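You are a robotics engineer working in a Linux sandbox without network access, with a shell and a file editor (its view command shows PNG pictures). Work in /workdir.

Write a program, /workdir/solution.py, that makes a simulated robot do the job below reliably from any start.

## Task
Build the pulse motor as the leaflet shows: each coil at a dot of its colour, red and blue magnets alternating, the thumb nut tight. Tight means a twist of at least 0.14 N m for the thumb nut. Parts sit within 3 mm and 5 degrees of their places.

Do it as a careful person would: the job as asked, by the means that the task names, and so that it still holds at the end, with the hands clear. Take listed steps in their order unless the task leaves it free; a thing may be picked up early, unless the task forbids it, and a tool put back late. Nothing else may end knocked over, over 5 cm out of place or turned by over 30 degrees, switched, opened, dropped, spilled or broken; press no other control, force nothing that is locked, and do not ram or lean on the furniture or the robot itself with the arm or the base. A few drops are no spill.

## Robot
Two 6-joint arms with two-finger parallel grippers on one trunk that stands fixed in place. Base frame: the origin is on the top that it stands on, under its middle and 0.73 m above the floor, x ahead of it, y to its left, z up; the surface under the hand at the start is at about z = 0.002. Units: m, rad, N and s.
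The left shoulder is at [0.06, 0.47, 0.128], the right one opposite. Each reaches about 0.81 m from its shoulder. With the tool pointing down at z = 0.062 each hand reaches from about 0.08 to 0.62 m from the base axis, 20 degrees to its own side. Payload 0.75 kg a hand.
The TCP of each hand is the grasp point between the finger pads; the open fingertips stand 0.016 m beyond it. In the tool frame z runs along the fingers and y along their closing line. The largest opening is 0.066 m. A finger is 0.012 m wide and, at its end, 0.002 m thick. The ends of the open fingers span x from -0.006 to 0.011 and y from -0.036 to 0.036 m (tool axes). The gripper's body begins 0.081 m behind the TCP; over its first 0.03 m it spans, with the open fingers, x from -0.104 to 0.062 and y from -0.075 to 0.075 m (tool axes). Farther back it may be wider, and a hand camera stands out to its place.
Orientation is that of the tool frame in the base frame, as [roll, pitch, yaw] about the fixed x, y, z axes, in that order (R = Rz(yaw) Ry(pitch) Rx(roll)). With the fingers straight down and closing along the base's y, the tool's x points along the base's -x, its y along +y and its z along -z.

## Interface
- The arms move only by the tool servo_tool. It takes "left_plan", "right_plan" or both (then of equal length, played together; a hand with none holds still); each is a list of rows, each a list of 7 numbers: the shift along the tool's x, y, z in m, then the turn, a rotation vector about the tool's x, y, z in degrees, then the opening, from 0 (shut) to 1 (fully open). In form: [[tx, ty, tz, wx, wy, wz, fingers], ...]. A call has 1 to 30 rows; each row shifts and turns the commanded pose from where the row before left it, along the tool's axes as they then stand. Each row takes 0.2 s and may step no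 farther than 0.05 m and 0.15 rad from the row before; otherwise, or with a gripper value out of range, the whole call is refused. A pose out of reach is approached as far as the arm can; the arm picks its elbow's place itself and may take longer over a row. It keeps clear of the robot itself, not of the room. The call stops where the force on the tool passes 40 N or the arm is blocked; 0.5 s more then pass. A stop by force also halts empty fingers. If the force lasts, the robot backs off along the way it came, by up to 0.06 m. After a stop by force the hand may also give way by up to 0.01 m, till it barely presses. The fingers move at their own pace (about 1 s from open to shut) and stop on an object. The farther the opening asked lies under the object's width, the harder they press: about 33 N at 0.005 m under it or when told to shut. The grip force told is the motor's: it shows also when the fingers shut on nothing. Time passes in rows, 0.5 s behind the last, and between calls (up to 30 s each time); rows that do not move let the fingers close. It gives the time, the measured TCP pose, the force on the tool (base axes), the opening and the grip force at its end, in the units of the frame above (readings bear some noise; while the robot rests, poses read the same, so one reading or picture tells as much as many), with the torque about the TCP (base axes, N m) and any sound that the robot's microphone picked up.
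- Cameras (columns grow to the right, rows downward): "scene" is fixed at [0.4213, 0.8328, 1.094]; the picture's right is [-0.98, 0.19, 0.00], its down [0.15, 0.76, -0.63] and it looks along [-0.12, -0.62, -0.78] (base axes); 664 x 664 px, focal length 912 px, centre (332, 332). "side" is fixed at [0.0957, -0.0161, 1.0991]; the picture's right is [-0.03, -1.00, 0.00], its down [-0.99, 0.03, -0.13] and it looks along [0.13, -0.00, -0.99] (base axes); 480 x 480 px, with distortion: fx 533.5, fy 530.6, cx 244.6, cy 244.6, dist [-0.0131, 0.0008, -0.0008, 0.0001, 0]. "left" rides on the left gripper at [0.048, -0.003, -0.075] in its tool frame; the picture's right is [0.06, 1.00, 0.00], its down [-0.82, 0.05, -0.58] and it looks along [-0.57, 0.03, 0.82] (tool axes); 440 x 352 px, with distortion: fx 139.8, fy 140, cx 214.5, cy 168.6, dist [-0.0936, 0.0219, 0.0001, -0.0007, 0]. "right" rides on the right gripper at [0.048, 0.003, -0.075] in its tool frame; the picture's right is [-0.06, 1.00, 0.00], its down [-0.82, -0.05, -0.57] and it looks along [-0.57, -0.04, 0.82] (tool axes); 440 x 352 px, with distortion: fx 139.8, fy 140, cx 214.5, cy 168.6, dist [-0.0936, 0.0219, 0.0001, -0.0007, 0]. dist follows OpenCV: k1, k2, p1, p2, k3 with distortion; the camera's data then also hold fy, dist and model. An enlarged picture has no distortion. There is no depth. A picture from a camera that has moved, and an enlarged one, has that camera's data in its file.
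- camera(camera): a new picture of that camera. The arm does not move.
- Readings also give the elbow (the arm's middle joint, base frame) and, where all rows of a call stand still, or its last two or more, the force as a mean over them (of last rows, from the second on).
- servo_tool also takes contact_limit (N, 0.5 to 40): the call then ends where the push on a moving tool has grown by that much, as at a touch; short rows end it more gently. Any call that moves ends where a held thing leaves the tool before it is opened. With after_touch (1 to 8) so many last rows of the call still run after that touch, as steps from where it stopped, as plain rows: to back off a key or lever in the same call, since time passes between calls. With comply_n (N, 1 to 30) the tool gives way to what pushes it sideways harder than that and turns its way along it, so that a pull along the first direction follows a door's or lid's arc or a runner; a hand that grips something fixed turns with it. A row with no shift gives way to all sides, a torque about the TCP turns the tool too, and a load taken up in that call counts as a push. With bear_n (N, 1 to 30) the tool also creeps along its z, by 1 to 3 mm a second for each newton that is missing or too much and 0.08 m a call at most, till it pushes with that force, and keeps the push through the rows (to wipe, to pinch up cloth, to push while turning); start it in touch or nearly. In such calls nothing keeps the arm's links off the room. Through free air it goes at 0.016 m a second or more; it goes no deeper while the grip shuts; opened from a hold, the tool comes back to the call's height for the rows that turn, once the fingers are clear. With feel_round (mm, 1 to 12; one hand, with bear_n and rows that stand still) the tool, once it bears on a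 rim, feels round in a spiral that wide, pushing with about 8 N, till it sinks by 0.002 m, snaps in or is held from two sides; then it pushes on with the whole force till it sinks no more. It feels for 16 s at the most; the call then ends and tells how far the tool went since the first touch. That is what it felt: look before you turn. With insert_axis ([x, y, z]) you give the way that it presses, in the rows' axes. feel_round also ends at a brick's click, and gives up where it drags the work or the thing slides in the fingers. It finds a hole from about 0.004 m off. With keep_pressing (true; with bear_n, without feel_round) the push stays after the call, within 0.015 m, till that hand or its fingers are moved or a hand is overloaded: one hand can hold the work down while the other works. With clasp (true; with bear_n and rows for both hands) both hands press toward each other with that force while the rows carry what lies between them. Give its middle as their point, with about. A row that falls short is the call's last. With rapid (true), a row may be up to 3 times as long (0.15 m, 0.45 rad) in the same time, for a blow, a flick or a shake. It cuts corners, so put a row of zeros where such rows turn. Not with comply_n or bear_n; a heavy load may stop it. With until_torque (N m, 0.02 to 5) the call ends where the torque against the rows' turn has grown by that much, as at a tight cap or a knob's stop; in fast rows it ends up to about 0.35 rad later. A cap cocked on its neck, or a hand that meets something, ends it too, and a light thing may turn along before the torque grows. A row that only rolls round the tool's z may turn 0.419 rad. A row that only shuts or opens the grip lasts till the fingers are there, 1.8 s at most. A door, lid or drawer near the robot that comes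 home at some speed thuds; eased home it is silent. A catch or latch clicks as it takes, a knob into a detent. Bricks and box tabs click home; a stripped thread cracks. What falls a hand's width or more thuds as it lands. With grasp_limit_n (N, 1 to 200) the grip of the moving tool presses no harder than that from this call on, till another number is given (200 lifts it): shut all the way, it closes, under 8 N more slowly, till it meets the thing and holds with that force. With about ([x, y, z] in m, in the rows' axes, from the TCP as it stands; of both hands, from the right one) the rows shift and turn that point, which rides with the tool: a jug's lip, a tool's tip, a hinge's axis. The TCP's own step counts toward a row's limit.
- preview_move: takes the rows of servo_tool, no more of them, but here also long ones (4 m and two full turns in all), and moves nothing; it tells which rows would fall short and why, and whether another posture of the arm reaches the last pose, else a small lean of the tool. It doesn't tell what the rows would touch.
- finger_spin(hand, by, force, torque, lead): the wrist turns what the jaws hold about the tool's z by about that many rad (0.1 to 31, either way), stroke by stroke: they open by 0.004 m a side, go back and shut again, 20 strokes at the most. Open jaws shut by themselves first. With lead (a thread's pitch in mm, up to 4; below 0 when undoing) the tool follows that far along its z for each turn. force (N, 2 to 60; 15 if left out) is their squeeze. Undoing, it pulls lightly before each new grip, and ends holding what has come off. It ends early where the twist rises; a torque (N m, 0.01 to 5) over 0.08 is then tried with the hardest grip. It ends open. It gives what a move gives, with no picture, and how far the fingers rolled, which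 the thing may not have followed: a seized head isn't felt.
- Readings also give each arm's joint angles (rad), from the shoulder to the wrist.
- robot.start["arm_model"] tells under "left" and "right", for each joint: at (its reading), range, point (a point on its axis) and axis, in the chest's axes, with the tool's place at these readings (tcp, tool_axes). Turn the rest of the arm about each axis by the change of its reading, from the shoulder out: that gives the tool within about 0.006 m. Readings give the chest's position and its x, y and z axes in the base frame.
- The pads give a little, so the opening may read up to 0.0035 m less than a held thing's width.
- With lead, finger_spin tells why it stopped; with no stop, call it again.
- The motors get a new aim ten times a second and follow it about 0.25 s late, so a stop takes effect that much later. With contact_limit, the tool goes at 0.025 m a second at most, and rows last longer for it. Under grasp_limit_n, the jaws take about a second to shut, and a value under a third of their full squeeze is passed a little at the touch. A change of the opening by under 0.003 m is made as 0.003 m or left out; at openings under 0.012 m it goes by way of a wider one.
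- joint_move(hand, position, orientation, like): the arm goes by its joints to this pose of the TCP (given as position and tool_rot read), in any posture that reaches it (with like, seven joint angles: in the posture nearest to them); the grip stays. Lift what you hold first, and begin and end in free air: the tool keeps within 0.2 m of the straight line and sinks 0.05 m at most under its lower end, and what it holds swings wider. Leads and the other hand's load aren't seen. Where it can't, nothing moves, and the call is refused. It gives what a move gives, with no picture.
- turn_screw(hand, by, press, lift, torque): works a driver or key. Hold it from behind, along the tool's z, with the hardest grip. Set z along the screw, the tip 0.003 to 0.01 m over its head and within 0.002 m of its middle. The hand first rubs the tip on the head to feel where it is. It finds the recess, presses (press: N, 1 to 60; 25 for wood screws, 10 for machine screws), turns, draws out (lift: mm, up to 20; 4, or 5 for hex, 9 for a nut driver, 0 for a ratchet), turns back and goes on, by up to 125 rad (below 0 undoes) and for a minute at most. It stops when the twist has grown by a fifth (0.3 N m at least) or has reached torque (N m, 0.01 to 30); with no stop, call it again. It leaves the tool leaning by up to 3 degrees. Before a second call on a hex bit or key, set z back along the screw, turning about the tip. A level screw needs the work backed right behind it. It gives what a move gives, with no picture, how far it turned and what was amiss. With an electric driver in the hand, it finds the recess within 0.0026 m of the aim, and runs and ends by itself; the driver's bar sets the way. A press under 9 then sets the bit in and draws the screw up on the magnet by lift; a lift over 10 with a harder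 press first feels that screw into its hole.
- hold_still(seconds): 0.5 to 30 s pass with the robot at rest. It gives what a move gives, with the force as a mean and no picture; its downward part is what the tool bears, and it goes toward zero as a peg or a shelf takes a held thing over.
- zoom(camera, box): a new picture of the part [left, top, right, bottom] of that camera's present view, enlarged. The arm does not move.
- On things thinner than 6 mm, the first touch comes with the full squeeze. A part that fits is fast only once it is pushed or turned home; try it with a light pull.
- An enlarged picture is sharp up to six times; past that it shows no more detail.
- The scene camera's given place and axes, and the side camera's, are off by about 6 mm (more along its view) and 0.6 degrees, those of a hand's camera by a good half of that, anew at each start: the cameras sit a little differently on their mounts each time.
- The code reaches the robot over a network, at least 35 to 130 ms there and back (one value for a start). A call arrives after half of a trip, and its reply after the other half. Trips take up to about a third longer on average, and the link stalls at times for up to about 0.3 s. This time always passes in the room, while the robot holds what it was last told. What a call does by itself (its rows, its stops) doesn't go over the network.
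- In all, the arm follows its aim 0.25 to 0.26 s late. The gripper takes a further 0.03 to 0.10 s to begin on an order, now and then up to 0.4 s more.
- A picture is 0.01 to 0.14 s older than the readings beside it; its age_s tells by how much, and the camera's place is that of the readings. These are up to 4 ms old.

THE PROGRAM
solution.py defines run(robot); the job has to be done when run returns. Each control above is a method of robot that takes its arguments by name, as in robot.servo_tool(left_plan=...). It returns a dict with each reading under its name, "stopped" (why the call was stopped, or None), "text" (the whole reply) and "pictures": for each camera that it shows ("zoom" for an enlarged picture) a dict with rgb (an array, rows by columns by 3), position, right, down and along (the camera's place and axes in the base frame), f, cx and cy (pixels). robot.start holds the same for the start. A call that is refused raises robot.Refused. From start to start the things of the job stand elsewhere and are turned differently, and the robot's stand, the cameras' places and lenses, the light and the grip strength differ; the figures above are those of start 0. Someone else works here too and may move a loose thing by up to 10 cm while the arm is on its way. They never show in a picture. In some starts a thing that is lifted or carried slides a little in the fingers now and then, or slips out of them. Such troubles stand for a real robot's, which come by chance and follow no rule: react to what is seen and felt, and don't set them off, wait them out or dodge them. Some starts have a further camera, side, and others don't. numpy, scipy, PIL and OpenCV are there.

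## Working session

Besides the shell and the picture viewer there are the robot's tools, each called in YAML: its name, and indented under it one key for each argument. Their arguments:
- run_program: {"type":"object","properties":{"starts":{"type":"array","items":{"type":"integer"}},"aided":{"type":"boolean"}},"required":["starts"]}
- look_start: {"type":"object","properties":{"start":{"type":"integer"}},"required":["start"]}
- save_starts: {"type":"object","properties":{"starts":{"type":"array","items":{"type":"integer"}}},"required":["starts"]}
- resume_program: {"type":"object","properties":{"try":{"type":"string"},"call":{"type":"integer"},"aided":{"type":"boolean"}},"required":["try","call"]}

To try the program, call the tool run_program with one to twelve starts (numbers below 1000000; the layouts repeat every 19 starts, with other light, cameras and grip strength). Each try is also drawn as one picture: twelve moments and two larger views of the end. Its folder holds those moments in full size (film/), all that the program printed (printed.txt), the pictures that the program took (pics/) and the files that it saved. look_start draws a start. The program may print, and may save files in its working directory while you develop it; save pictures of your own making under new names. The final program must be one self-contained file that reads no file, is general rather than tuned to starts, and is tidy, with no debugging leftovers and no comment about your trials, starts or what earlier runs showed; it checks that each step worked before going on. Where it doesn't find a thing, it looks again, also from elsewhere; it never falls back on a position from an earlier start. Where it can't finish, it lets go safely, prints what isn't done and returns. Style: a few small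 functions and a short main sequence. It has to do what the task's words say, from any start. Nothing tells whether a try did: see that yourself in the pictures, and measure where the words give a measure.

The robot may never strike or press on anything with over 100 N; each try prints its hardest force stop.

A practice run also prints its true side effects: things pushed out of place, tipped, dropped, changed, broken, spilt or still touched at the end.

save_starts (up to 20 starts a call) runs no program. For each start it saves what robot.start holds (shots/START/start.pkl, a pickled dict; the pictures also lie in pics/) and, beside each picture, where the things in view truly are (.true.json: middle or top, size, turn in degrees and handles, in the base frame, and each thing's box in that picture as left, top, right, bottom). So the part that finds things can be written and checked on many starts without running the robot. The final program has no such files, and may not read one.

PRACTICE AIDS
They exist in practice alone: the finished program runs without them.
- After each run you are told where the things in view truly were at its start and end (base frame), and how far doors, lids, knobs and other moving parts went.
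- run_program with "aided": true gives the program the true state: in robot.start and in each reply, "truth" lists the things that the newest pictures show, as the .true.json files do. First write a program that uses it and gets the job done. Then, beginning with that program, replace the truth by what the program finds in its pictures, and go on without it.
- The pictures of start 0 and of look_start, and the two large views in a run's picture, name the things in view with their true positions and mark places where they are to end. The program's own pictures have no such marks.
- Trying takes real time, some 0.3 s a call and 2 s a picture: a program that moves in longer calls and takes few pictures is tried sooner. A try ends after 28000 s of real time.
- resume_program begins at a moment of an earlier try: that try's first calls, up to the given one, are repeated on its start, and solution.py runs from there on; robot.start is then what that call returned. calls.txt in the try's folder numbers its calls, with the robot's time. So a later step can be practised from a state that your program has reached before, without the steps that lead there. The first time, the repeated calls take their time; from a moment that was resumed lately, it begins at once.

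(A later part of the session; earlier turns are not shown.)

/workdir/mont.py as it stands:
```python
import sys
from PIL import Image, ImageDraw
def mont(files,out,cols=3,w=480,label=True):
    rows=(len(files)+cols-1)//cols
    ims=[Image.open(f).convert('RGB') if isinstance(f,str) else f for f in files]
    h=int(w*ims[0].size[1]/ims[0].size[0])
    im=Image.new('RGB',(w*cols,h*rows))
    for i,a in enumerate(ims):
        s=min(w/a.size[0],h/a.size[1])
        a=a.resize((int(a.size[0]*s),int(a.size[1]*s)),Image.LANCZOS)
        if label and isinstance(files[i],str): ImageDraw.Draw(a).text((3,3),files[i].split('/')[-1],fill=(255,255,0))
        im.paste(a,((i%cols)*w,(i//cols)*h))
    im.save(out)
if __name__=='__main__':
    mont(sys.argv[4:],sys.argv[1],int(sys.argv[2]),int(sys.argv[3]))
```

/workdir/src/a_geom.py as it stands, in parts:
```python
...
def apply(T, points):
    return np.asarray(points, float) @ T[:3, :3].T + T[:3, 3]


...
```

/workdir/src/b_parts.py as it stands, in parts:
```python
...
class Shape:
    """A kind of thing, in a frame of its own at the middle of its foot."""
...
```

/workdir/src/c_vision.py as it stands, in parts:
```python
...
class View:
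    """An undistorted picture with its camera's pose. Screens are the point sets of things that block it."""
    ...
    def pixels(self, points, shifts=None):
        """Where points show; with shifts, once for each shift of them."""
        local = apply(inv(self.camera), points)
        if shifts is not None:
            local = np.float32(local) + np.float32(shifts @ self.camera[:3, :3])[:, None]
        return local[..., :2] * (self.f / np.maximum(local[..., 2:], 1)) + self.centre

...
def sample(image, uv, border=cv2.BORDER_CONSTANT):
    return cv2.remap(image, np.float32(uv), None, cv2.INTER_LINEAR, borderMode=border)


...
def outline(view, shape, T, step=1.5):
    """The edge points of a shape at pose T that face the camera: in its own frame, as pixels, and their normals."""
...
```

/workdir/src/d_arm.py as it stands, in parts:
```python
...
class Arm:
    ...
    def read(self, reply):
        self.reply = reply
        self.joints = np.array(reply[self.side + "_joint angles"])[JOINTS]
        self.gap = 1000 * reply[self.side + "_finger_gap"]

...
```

run_program:
  starts: [5]
  aided: true

```text
start 5: the program ran to its end; ended at 486 s after 407 calls; force stops 0; side effects: none; picture: runs/009_start5/film.png
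truly, at the start (base frame, m): stator base middle [0.347, 0.01, 0.047], turned -90.0 degrees; yellow stator coil middle [0.201, 0.196, 0.013], turned 76.0 degrees; green stator coil middle [0.339, 0.198, 0.013], turned -44.0 degrees; white stator coil middle [0.415, 0.148, 0.013], turned 8.0 degrees; yellow stator coil middle [0.401, 0.26, 0.013], turned 84.0 degrees; green stator coil middle [0.189, 0.122, 0.011], turned -98.0 degrees; white stator coil middle [0.276, 0.141, 0.013], turned -123.0 degrees; brass spacer middle [0.12, 0.264, 0.013], turned 154.0 degrees; magnet rotor middle [0.365, -0.237, 0.016], turned -78.0 degrees; red magnet plug middle [0.217, 0.027, 0.014], turned -101.0 degrees; blue magnet plug middle [0.223, -0.069, 0.014], turned 18.0 degrees; red magnet plug middle [0.253, -0.248, 0.014], turned -159.0 degrees; blue magnet plug middle [0.328, -0.371, 0.014], turned 133.0 degrees; thrust collar middle [0.359, 0.138, 0.007], turned -120.0 degrees; thumb nut middle [0.465, 0.259, 0.011], turned 61.0 degrees; terminal nut middle [0.335, 0.38, 0.011], turned -90.0 degrees
truly, at the end (base frame, m): stator base middle [0.347, 0.01, 0.047], turned -90.0 degrees; yellow stator coil middle [0.355, 0.058, 0.029], turned -11.0 degrees; green stator coil middle [0.397, -0.014, 0.029], turned -151.0 degrees; white stator coil middle [0.396, 0.035, 0.029], turned 59.0 degrees; yellow stator coil middle [0.355, -0.038, 0.029], turned 80.0 degrees; green stator coil middle [0.314, 0.034, 0.029], turned -19.0 degrees; white stator coil middle [0.314, -0.014, 0.029], turned -80.0 degrees; brass spacer middle [0.355, 0.01, 0.031], turned -98.0 degrees; magnet rotor middle [0.355, 0.01, 0.058], turned -50.0 degrees; red magnet plug middle [0.324, 0.047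, 0.059], turned -95.0 degrees; blue magnet plug middle [0.392, 0.041, 0.059], turned 110.0 degrees; red magnet plug middle [0.386, -0.027, 0.059], turned -166.0 degrees; blue magnet plug middle [0.254, -0.363, 0.014], turned 134.0 degrees; thrust collar middle [0.359, 0.138, 0.007], turned -120.0 degrees; thumb nut middle [0.465, 0.259, 0.011], turned 61.0 degrees; bleed resistor middle [0.363, 0.448, 0.013], turned -95.0 degrees
.18  0.04 -0.  ] 18.599999999999998
   settled [-0.32 -0.21 10.97]
   sink [ 0.37 -1.11 10.96] [-1.6, 2.1, 0.1]
   sink [ 0.12 -0.79  8.87] [1.0, -2.1, 1.5]
   sink [-0.08 -0.53  7.68] [1.5, -1.4, 1.8]
   sink [-0.63  0.19  4.44] [-1.1, 1.0, 1.4]
   sink [-0.53  0.81  0.64] [-6.2, 8.0, -1.7]
   sink [ 0.88 -0.66  0.64] [-1.7, 3.3, 0.8]
   sink [ 0.89 -0.67 -1.05] [0.3, -3.2, 2.9]
   sink [-0.98 -0.01 -1.6 ] [-4.9, 4.8, 2.8]
   sink [-0.19 -1.04 -1.06] [-6.7, 7.6, 3.2]
   sink [ 0.57 -0.54 -2.15] [-0.7, 1.9, 6.0]
   sink [ 0.14 -0.87 -2.15] [0.6, -1.5, 10.0]
   [pic 63 blue magnet q [0.59]]
  placed (array([ 1.13,  0.23, -0.42]), np.float64(0.6649895158741))
red magnet 1.426328053698208 left 180.0
   [pic 64 red magnet q [0.82]]
  seen [ 1.41 -3.02  1.59  0.09  0.05  0.  ] [213.77  26.19   3.59]
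  at [ 0.82 -0.51 -0.97]
  load 0.84 [-0.21 -0.13  1.31 -0.13 -0.27 -0.  ] 18.599999999999998
   [pic 66 rotor q [0.91, 0.64, 0.66]]
  host [ 0.01 -0.44  0.21 -1.7  -1.17 -1.27] [350.61   8.28  45.69] 1.8669929808722747
  load 0.88 [ 0.01  0.03 -0.13 -0.04  0.08 -0.  ] 18.599999999999998
   settled [-0.28 -0.52 11.21]
   sink [-0.4   1.37 10.71] [-3.8, 7.0, -1.4]
   sink [-1.22  0.81  7.73] [-3.3, 5.7, -1.0]
   sink [-0.16 -0.92  6.26] [-3.8, 6.5, -1.2]
   sink [ 0.91 -0.52  4.34] [-3.6, 5.8, -1.2]
   sink [ 0.34 -1.3   3.43] [-0.3, 0.6, 1.2]
   sink [-0.28 -0.29  2.27] [0.8, -2.4, 2.1]
   sink [-0.48  0.03 -0.01] [0.1, -1.0, 2.0]
   sink [ 0.03  0.05 -2.05] [-5.1, 6.3, 0.8]
   sink [ 0.65 -0.1  -2.06] [-2.2, 4.3, 1.9]
   sink [ 0.3  -0.39 -1.98] [-2.7, 7.3, 2.9]
   sink [ 0.08 -0.88 -1.69] [-3.0, 4.8, 5.1]
   sink [ 0.16 -1.01 -1.99] [-1.0, 1.1, 11.7]
   sink [ 0.54 -0.78 -1.99] [0.8, -1.3, 11.9]
   [pic 68 red magnet q [0.71]]
  placed (array([ 0.35,  1.91, -1.86]), np.float64(2.4462707924825957))
blue magnet 1.491133641769218 right 180.0
   [pic 69 blue magnet q []]
Traceback (most recent call last):
  File "solution.py", line 798, in dev_run
    try: main(spy)
         ~~~~^^^^^
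  File "solution.py", line 829, in main
    fit(bench, MAGNETS[colour], Seat(rotor, (*cup, CUP_FLOOR), 9))
    ~~~^^^^^^^^^^^^^^^^^^^^^^^^^^^^^^^^^^^^^^^^^^^^^^^^^^^^^^^^^^^
  File "solution.py", line 739, in fit
    take(bench, arm, part, held)
    ~~~~^^^^^^^^^^^^^^^^^^^^^^^^
  File "solution.py", line 688, in take
    raise Trouble(f"the {part.shape.name} is not where it was")
<run_path>.Trouble: the blue magnet is not where it was

calls 407 pics 70 sim t 485.8 real 801 in calls 778
```

View /workdir/runs/009_start5/film.png

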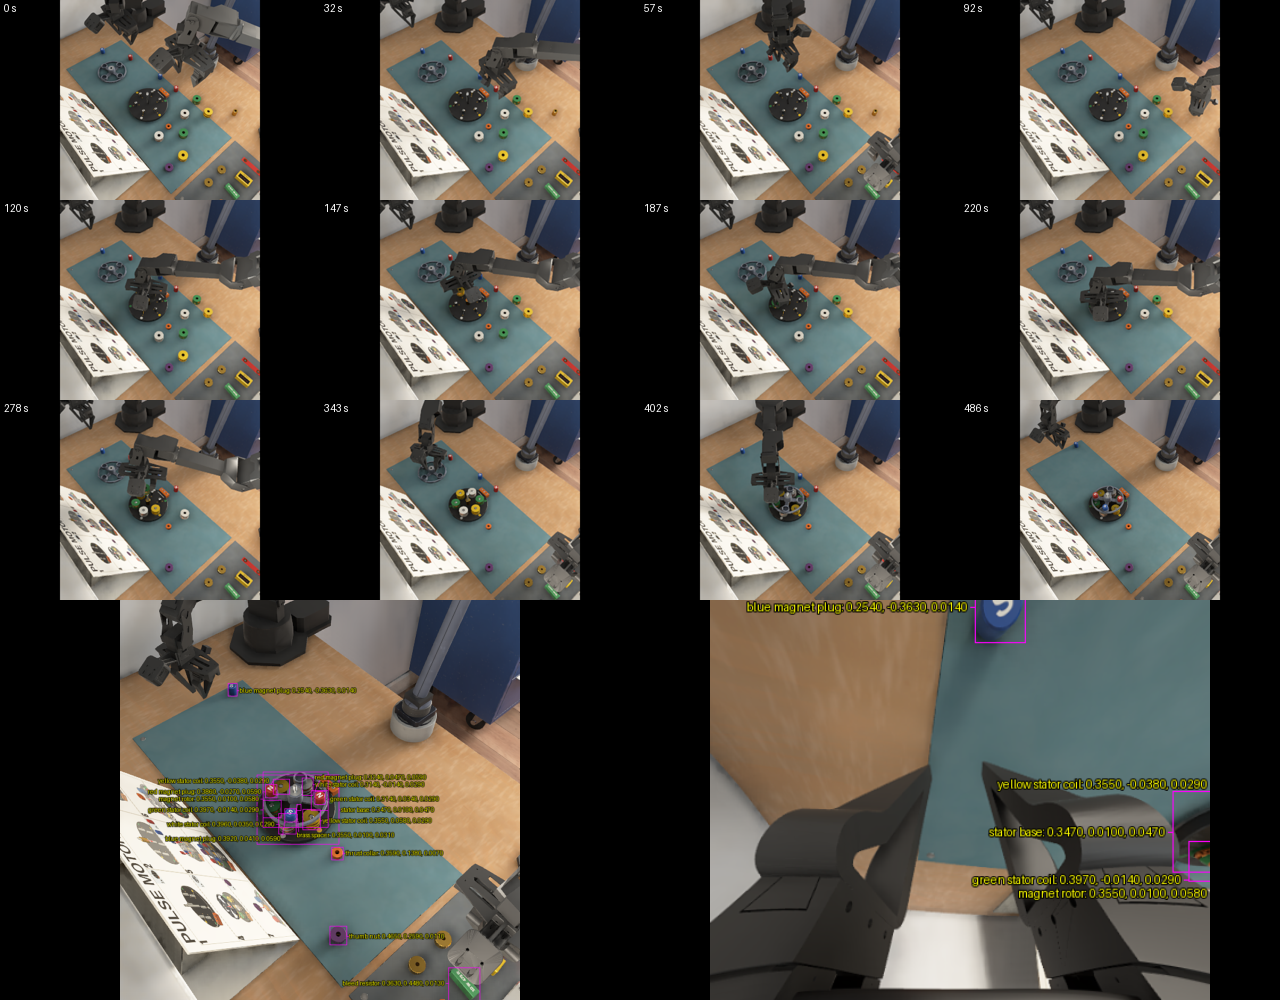

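```bash
cd /workdir && grep -v sink runs/009_start5/printed.txt | cut -c1-200 | head -130
```

```text
   [pic 0 base q [0.83, 0.83, 0.83]]
   [pic 1 base q [0.86, 0.86, 0.86]]
   [pic 2 base q [0.85, 0.85, 0.85]]
   [pic 3 base q [0.86, 0.86, 0.86]]
   [pic 4 base q [0.89, 0.89, 0.89]]
   [pic 5 base q [0.88, 0.88, 0.88]]
   [pic 6 base q [0.88, 0.88, 0.88]]
   [pic 7 base q [0.81, 0.81, 0.8]]
   [pic 8 base q [0.87, 0.87, 0.87]]
   [pic 9 base q [0.86, 0.86, 0.87]]
   [pic 10 base q [0.85, 0.85, 0.85]]
   [pic 11 base q [0.9, 0.9, 0.9]]
   [pic 12 base q [0.83, 0.82, 0.83]]
   [pic 13 base q [0.85, 0.84, 0.84]]
True [351.16   7.99   3.6 ] [(array([ 0.71, -0.12,  0.18, -0.77, -0.27, -2.98]), array([ 47.09,   0.79, -72.22])), (array([-1.72, -0.  , -0.01,  2.73,  3.4 , -0.14]), array([ 50.04,   1.38, -73.99]))]
STATE s0 34
spacer 1.6659480044652764 left 180.0
   [pic 14 spacer q [0.98, 0.17]]
  seen [ 1.95  1.02  0.46 -0.02  0.01 -0.  ] [117.8  263.94   0.46]
  at [ 0.46 -0.02  0.02]
  load 0.97 [-1.33 -0.1  -0.09 -0.06 -0.68 -0.  ] 16.8
   [pic 16 base q [0.86, 0.86]]
  host [-0.84  0.2  -0.71  0.11  0.09  0.03] [351.37   8.83   2.89] 0.19675989529905774
  load 0.97 [-0.05 -0.02 -0.16  0.04 -0.04  0.  ] 16.8
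   settled [ 0.25 -0.03 79.19]
   [pic 18 spacer q [0.26]]
  placed None
yellow coil 1.5610033786223756 left 168.54084409738354
   [pic 19 yellow coil q [0.93]]
  seen [-2.89  2.08  0.94 -0.15 -0.06  0.  ] [398.63 257.34   2.94]
  at [ 0.86 -0.35 -0.9 ]
  load 0.88 [-0.29 -0.07  0.28  0.22  0.15  0.04] 33.0
   [pic 21 base q [0.86, 0.86, 0.86]]
  host [ 0.24 -0.11  0.75  0.03 -0.15  0.11] [351.26   8.59   3.64] 0.15240087015835582
  load 0.88 [ 0.11 -0.03 -0.14  0.08  0.08  0.02] 33.0
   settled [-0.13 -0.34 25.58]
   [pic 23 yellow coil q [0.94]]
  placed (array([0.61, 0.33, 0.39]), np.float64(0.06784041050483235))
green coil 2.23408403508449 left 168.54084409738354
   [pic 24 green coil q [0.93, 0.15, 0.15]]
  seen [-0.19 -2.53  0.61  0.06 -0.03 -0.  ] [337.1  196.31   2.61]
  at [ 0.6   0.03 -0.92]
  load 0.95 [-0.07 -0.1  -0.65 -0.02  0.12  0.  ] 32.7
   [pic 26 base q [0.87, 0.87, 0.87]]
  host [-0.31  0.54  0.36  0.11  0.17 -0.02] [351.8   8.9   4. ] 0.31639094779988536
  load 0.98 [ 0.08 -0.01 -0.09  0.09  0.11 -0.02] 32.7
   settled [ 0.16  0.59 24.26]
   [pic 28 green coil q [0.9]]
  placed (array([ 0.07,  0.37, -0.7 ]), np.float64(0.15847391935278515))
white coil 0.9811547034134012 left 180.0
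   [pic 29 white coil q [0.94]]
  seen [-3.03 -1.9   0.93 -0.    0.13 -0.  ] [412.26 145.69   2.93]
  at [ 0.26  0.12 -0.07]
  load 0.93 [-0.79 -0.08 -0.47  0.46 -0.1   0.  ] 33.0
   [pic 31 base q [0.87, 0.87, 0.87]]
  host [ 0.23 -0.45 -0.62 -0.04 -0.08 -0.04] [351.35   8.67   3.38] 0.24567539418792522
  load 0.93 [-0.04 -0.01  0.01 -0.1  -0.01 -0.  ] 33.0
   settled [ 0.27 -0.06 24.38]
   [pic 33 white coil q [0.92]]
  placed (array([ 0.36, -0.27, -0.07]), np.float64(0.1443092656715928))
yellow coil 1.0974075106765775 left 180.0
   [pic 34 yellow coil q [0.88]]
  seen [-1.04  0.02  2.66 -5.16 -1.15 -0.  ] [200.73 195.     2.66]
  at [-0.09  0.69 -0.63]
  load 0.93 [ 0.31 -0.09 -0.36  0.22  0.36 -0.  ] 33.0
   [pic 36 base q [0.87, 0.87, 0.87]]
  host [ 0.21  0.33  0.56 -0.   -0.06  0.07] [351.68   8.46   3.94] 0.22807609422936953
  load 0.9 [-0.01 -0.   -0.08  0.14  0.11 -0.  ] 33.0
   settled [-0.55  0.2  25.01]
   [pic 38 yellow coil q [0.9]]
  placed (array([ 0.11, -0.18, -0.41]), np.float64(0.0805085485967467))
green coil 1.045711487069547 left 180.0
   [pic 39 green coil q [0.91]]
  seen [ 0.69 -2.5   1.04  0.03  0.01 -0.  ] [186.43 121.67   1.04]
  at [0.15 0.33 0.32]
  load 0.92 [ 0.63 -0.06 -0.03  0.73 -0.5   0.  ] 33.0
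   [pic 41 base q [0.88, 0.88, 0.88]]
  host [ 0.06 -0.26 -0.52  0.02  0.06 -0.17] [351.41   8.4    3.42] 0.25961552260931764
  load 0.95 [-0.08 -0.01 -0.1  -0.11  0.1   0.  ] 33.0
   settled [ 0.53 -0.4  26.13]
   [pic 43 green coil q [0.92]]
  placed (array([0.22, 0.15, 0.51]), np.float64(0.026064183741915055))
white coil 2.189587735579246 left 180.0
   [pic 44 white coil q [0.91, 0.09]]
  seen [ 2.75 -1.4   0.71 -0.09 -0.05  0.  ] [273.33 139.46   2.71]
  at [-0.13  0.68  0.1 ]
  load 0.93 [-0.33 -0.07 -0.57  0.37  0.53  0.  ] 33.0
   [pic 46 base q [0.87, 0.87, 0.87]]
  host [-0.18  0.1  -0.22 -0.06 -0.04 -0.02] [351.52   8.58   3.2 ] 0.19154539591438485
  load 0.98 [-0.01 -0.03 -0.02  0.   -0.   -0.  ] 33.0
   settled [-0.19 -0.48 26.87]
   [pic 48 white coil q [0.91]]
  placed (array([0.97, 0.05, 0.32]), np.float64(0.11866326268181245))
STATE s1 267
rotor 1.3849365447161592 right 168.54084409738354
   [pic 49 rotor q [0.98, 0.36]]
  seen [ 0.38 -8.3   0.36  0.3  -0.1  -0.6 ] [ 356.96 -239.1     2.36]
  at [-0.12  0.8  -0.52]
  load 0.91 [ 0.27 -0.06 -0.05 -0.02 -0.42 -0.37] 28.8
   [pic 51 base q [0.67, 0.35, 0.32]]
  host [ 0.41 -0.12  0.75 -0.25  0.08  0.26] [351.4    8.17   3.95] 0.15281384823855648
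  load 0.93 [ 0.02 -0.04  0.1   0.06 -0.02 -0.09] 28.8
   settled [ 0.05 -0.47 51.42]
   [pic 53 rotor q [0.92]]
  placed (array([-1.23, -0.86,  0.4 ]), np.float64(0.38547384549839814))
red magnet 1.3242647579984497 right 180.0
   [pic 54 red magnet q [0.9, 0.13]]
  seen [ 8.04 -2.42  0.33 -0.    0.07 -0.  ] [ 244.62 -248.62    2.33]
  at [0.19 0.04 0.48]
  load 0.77 [-0.09 -0.04 -0.6   0.08 -0.75  0.  ] 18.599999999999998
   [pic 56 rotor q [0.93, 0.63, 0.65]]
  host [ 0.03 -0.24 -0.52 -0.22  0.01 -0.07] [350.43   9.14  45.82] 0.1791986917391348
  load 0.9 [ 0.15 -0.02 -0.23 -0.03  0.12 -0.  ] 18.599999999999998
   settled [-0.25  0.35 14.46]
   [pic 58 red magnet q [0.77]]
  placed (array([ 1.17,  1.2 , -2.56]), np.float64(2.070702864851352))
blue magnet 1.4282289667704424 left 180.0
   [pic 59 blue magnet q [0.88, 0.18]]
  seen [-5.48  0.25  1.44 -0.07  0.04  0.  ] [217.71 -70.46   3.44]
  at [ 0.01 -0.1  -0.51]
  load 0.85 [-0.79 -0.07 -0.14  0.78 -0.46 -0.  ] 18.599999999999998
   [pic 61 rotor q [0.93, 0.68, 0.7]]
  host [ 0.75  0.03 -0.34 -0.18  1.79  1.16] [350.93   8.58  45.48] 1.8684276544156493
  load 0.94 [ 0.06 -0.02 -0.13 -0.18  0.04 -0.  ] 18.599999999999998
   settled [-0.32 -0.21 10.97]
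   [pic 63 blue magnet q [0.59]]
  placed (array([ 1.13,  0.23, -0.42]), np.float64(0.6649895158741))
red magnet 1.426328053698208 left 180.0
   [pic 64 red magnet q [0.82]]
  seen [ 1.41 -3.02  1.59  0.09  0.05  0.  ] [213.77  26.19   3.59]
```

```bash
cd /workdir && python3 - <<'EOF'
import re,numpy as np
out=[]
for l in open('runs/009_start5/printed.txt'):
    if not l.startswith(' '): 
        if out: print('   ',' '.join(out)); out=[]
        print(l[:40].strip())
    elif 'sink' in l:
        v=[float(x) for x in re.findall(r'-?\d+\.?\d*',l)]
        out.append('%.0f:%.1f(%d)'%(v[2],np.hypot(v[0],v[1]),v[5]))
EOF
sed -n 1,110p runs/009_start5/calls.txt | cut -c1-60 | awk '{printf "%s | ", $0} END {print ""}'
```

```text
True [351.16   7.99   3.6 ] [(array([ 0.
STATE s0 34
spacer 1.6659480044652764 left 180.0
    79:1.7(0) 76:0.3(0) 76:0.5(0) 74:0.2(0) 72:0.5(0) 72:0.5(0) 66:0.3(-2) 0:0.5(3) 0:0.5(9) 0:0.5(4) -0:0.4(10) -0:0.4(9)
yellow coil 1.5610033786223756 left 168.
    23:0.6(-1) 23:0.9(-1) 20:0.2(0) 20:1.1(0) 16:0.4(1) 3:0.7(0) 1:0.3(-1) 0:0.3(0) -0:0.2(2) -1:0.8(3) 0:1.4(5) 0:1.4(9)
green coil 2.23408403508449 left 168.540
    23:1.9(0) 20:1.8(-1) 21:0.9(-1) 19:0.3(2) 15:1.2(0) 1:0.6(0) 1:0.4(0) -1:0.3(0) -1:0.1(1) -1:0.4(4) -1:0.5(5) -0:0.9(7)
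white coil 0.9811547034134012 left 180.0
    24:0.9(1) 22:0.8(0) 20:0.8(-1) 17:0.3(-1) 16:1.0(0) 14:0.5(-1) 3:0.6(-1) 2:0.5(0) 0:0.5(0) -0:1.0(1) -0:0.6(4) -0:0.6(8) -1:0.4(10)
yellow coil 1.0974075106765775 left 180.
    22:1.9(0) 20:1.4(0) 19:0.4(0) 19:1.1(3) 19:1.0(6) 15:0.1(0) 4:0.5(0) 4:0.5(2) -0:0.7(0) -1:0.4(3) -1:0.1(5) -1:0.1(8) -1:0.1(9) -1:0.4(10)
green coil 1.045711487069547 left 180.0
    25:0.7(1) 23:1.7(-1) 22:0.8(0) 18:1.3(-1) 17:0.4(-1) 17:0.4(1) 16:0.3(1) 1:0.8(0) 1:0.5(0) 0:0.8(1) 0:0.5(2) -0:1.0(5) -0:0.5(12)
white coil 2.189587735579246 left 180.0
    24:0.6(0) 22:2.0(0) 20:0.5(-2) 18:0.9(-1) 15:0.5(0) 4:0.9(0) 0:0.6(0) 0:0.1(0) 0:0.7(2) 0:1.1(3) 0:0.7(7) 1:1.3(8)
STATE s1 267
rotor 1.3849365447161592 right 168.54084
    52:0.8(-1) 49:0.5(-2) 47:0.9(-3) 45:1.3(1) 45:0.4(3) 41:0.6(0) -1:0.8(0) 0:0.4(1) -0:0.3(3) -1:0.3(5) -0:0.4(8)
red magnet 1.3242647579984497 right 180.
    14:1.1(0) 10:1.9(2) 9:1.3(0) 7:1.2(0) 5:0.4(0) 5:0.7(1) 1:0.6(0) -2:0.8(-1) -2:1.2(0) -1:0.5(4) -1:0.8(5) -3:0.5(7) -3:1.5(4)
blue magnet 1.4282289667704424 left 180.
    11:1.2(0) 9:0.8(1) 8:0.5(1) 4:0.7(1) 1:1.0(-1) 1:1.1(0) -1:1.1(2) -2:1.0(2) -1:1.1(3) -2:0.8(6) -2:0.9(10)
red magnet 1.426328053698208 left 180.0
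    11:1.4(-1) 8:1.5(-1) 6:0.9(-1) 4:1.0(-1) 3:1.3(1) 2:0.4(2) -0:0.5(2) -2:0.1(0) -2:0.7(1) -2:0.5(2) -2:0.9(5) -2:1.0(11) -2:0.9(11)
blue magnet 1.491133641769218 right 180.
Traceback (most recent call last):
<run_path>.Trouble: the blue magnet is n

calls 407 pics 70 sim t 485.8 real 801 i
1 0.8 s joint_move | 2 4.2 s servo_tool | 3 4.9 s joint_move | 4 9.5 s servo_tool | 5 9.5 s zoom | 6 12.7 s servo_tool | 7 12.8 s zoom | 8 16.2 s servo_tool | 9 16.3 s zoom | 10 20.2 s servo_tool | 11 20.2 s zoom | 12 24.0 s servo_tool | 13 24.0 s zoom | 14 28.0 s servo_tool | 15 28.0 s zoom | 16 32.1 s servo_tool | 17 32.2 s zoom | 18 39.6 s servo_tool | 19 42.7 s servo_tool | 20 49.3 s servo_tool | 21 53.7 s servo_tool | 22 53.7 s zoom | 23 57.4 s servo_tool | 24 57.5 s zoom | 25 61.7 s servo_tool | 26 61.8 s zoom | 27 66.2 s servo_tool | 28 66.3 s zoom | 29 71.0 s servo_tool | 30 71.0 s zoom | 31 75.9 s servo_tool | 32 75.9 s zoom | 33 80.4 s servo_tool | 34 80.5 s zoom | 35 86.8 s servo_tool | 36 90.8 s servo_tool | 37 90.8 s zoom | 38 92.4 s servo_tool | 39 93.2 s servo_tool | 40 94.0 s servo_tool | 41 94.9 s servo_tool | 42 96.0 s servo_tool | 43 96.1 s zoom | 44 101.2 s servo_tool | 45 101.3 s zoom | 46 103.2 s servo_tool | 47 103.2 s zoom | 48 104.7 s servo_tool | 49 105.4 s servo_tool | 50 106.3 s servo_tool | 51 107.0 s servo_tool | 52 107.8 s servo_tool | 53 108.5 s servo_tool | 54 109.3 s servo_tool | 55 110.4 s servo_tool | 56 111.1 s servo_tool | 57 112.0 s servo_tool | 58 112.7 s servo_tool | 59 113.5 s servo_tool | 60 114.2 s servo_tool | 61 115.0 s servo_tool | 62 115.8 s servo_tool | 63 116.5 s servo_tool | 64 119.9 s servo_tool | 65 120.6 s servo_tool | 66 121.4 s servo_tool | 67 122.1 s servo_tool | 68 122.9 s servo_tool | 69 123.6 s servo_tool | 70 124.6 s servo_tool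 | 71 126.0 s servo_tool | 72 126.0 s zoom | 73 130.2 s servo_tool | 74 130.2 s zoom | 75 132.0 s servo_tool | 76 132.8 s servo_tool | 77 134.1 s servo_tool | 78 135.4 s servo_tool | 79 135.5 s zoom | 80 139.4 s servo_tool | 81 139.4 s zoom | 82 142.8 s servo_tool | 83 142.8 s zoom | 84 144.1 s servo_tool | 85 144.8 s servo_tool | 86 145.6 s servo_tool | 87 146.4 s servo_tool | 88 147.1 s servo_tool | 89 147.9 s servo_tool | 90 148.7 s servo_tool | 91 149.4 s servo_tool | 92 150.2 s servo_tool | 93 151.6 s servo_tool | 94 152.3 s servo_tool | 95 153.4 s servo_tool | 96 154.1 s servo_tool | 97 154.9 s servo_tool | 98 155.7 s servo_tool | 99 156.4 s servo_tool | 100 157.2 s servo_tool | 101 158.2 s servo_tool | 102 159.5 s servo_tool | 103 159.6 s zoom | 104 163.8 s servo_tool | 105 163.8 s zoom | 106 165.5 s servo_tool | 107 166.2 s servo_tool | 108 167.2 s servo_tool | 109 168.3 s servo_tool | 110 168.4 s zoom | 
```

```bash
cd /workdir && cat > dev.py <<'EOF'
import pickle,sys,glob,io,itertools,time
for _f in sorted(glob.glob('/workdir/src/*.py')): exec(compile(open(_f).read(),_f,'exec'))
from PIL import Image,ImageDraw
from mont import mont
np.set_printoptions(precision=2,suppress=True,linewidth=200)
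def V(e):
    rgb=np.array(Image.open(io.BytesIO(e['png'])));v=View(dict(e,rgb=rgb),e['camera'],e['screens']);v.rgb=rgb;return v
def log(run): return pickle.load(open(glob.glob(f'/workdir/runs/{run}*/log.pkl')[0],'rb'))
def draw(v,items,k=2,text=''):
    rgb=v.rgb.copy();rgb[cv2.morphologyEx(v.open,cv2.MORPH_GRADIENT,np.ones((2,2)))>0]=(0,255,0)
    im=Image.fromarray(rgb).resize((v.rgb.shape[1]*k,v.rgb.shape[0]*k),Image.BICUBIC);d=ImageDraw.Draw(im)
    for (sh,T),col in zip(items,itertools.cycle([(255,0,255),(0,255,255),(255,255,0),(0,255,0)])):
        for u in (outline(v,sh,T)[1]+.5)*k-.5: d.ellipse([u[0]-1,u[1]-1,u[0]+1,u[1]+1],fill=col)
    d.text((8,8),text,fill=(255,0,0),font_size=14*k);return im
def show(L,ids,out='v/a.png',cols=4,w=440,n=1):
    ims=[]
    for i in ids:
        e=L[i];f=sorted(e['fits'],key=lambda f:-f[3])[:n]
        ims.append(draw(V(e),[(Shape(**x[0]),x[2]) for x in f],2,f'{i} '+' '.join('%s %.2f'%(x[0]['name'],x[3]) for x in f)))
    mont(ims,out,min(cols,len(ims)),w)
if __name__=='__main__': show(log(sys.argv[1]),[int(x) for x in sys.argv[2:]])
EOF
python3 dev.py 009 14 15 16 18 20 21 23 50 51 55 61 63
```

```text
(no output)
```

View /workdir/v/a.png

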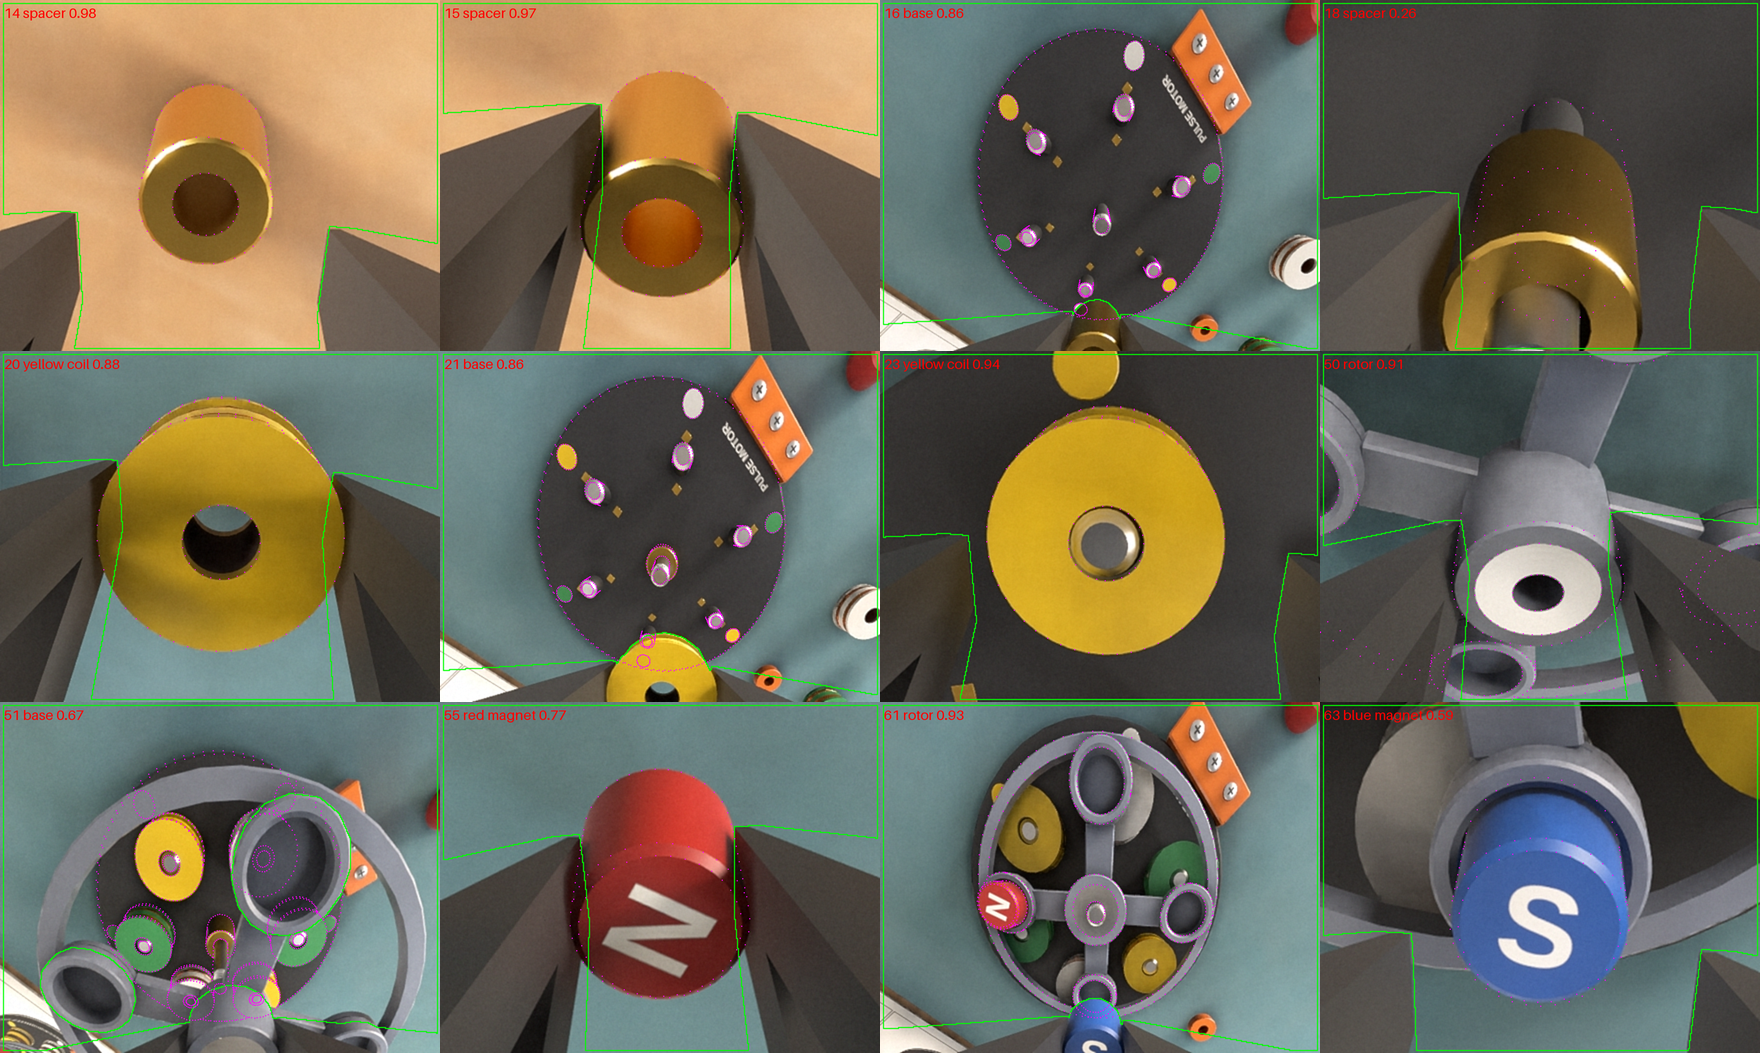

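```bash
cd /workdir && cat > ana14.py <<'EOF'
from dev import *
L=log('009');ims=[]
for z in (20,24,28,32):
    acc=[]
    for e in L[:14]:
        v=V(e);T=max(e['fits'],key=lambda f:f[3])[2]
        X,Y=np.meshgrid(np.arange(-35,35,.125),np.arange(-105,-65,.125));uv=v.pixels(apply(T,np.dstack([X,Y,z+0*X])))
        if sample(v.open,uv).mean()>.85: acc.append(sample(v.rgb,uv))
    im=Image.fromarray(np.uint8(np.mean(acc,0)));d=ImageDraw.Draw(im);d.text((3,3),f'z{z} n{len(acc)}');d.rectangle([80,88,480,240],outline=(0,255,255));ims.append(im)
mont(ims,'v/a.png',2,560)
EOF
python3 ana14.py
```

```text
(no output)
```

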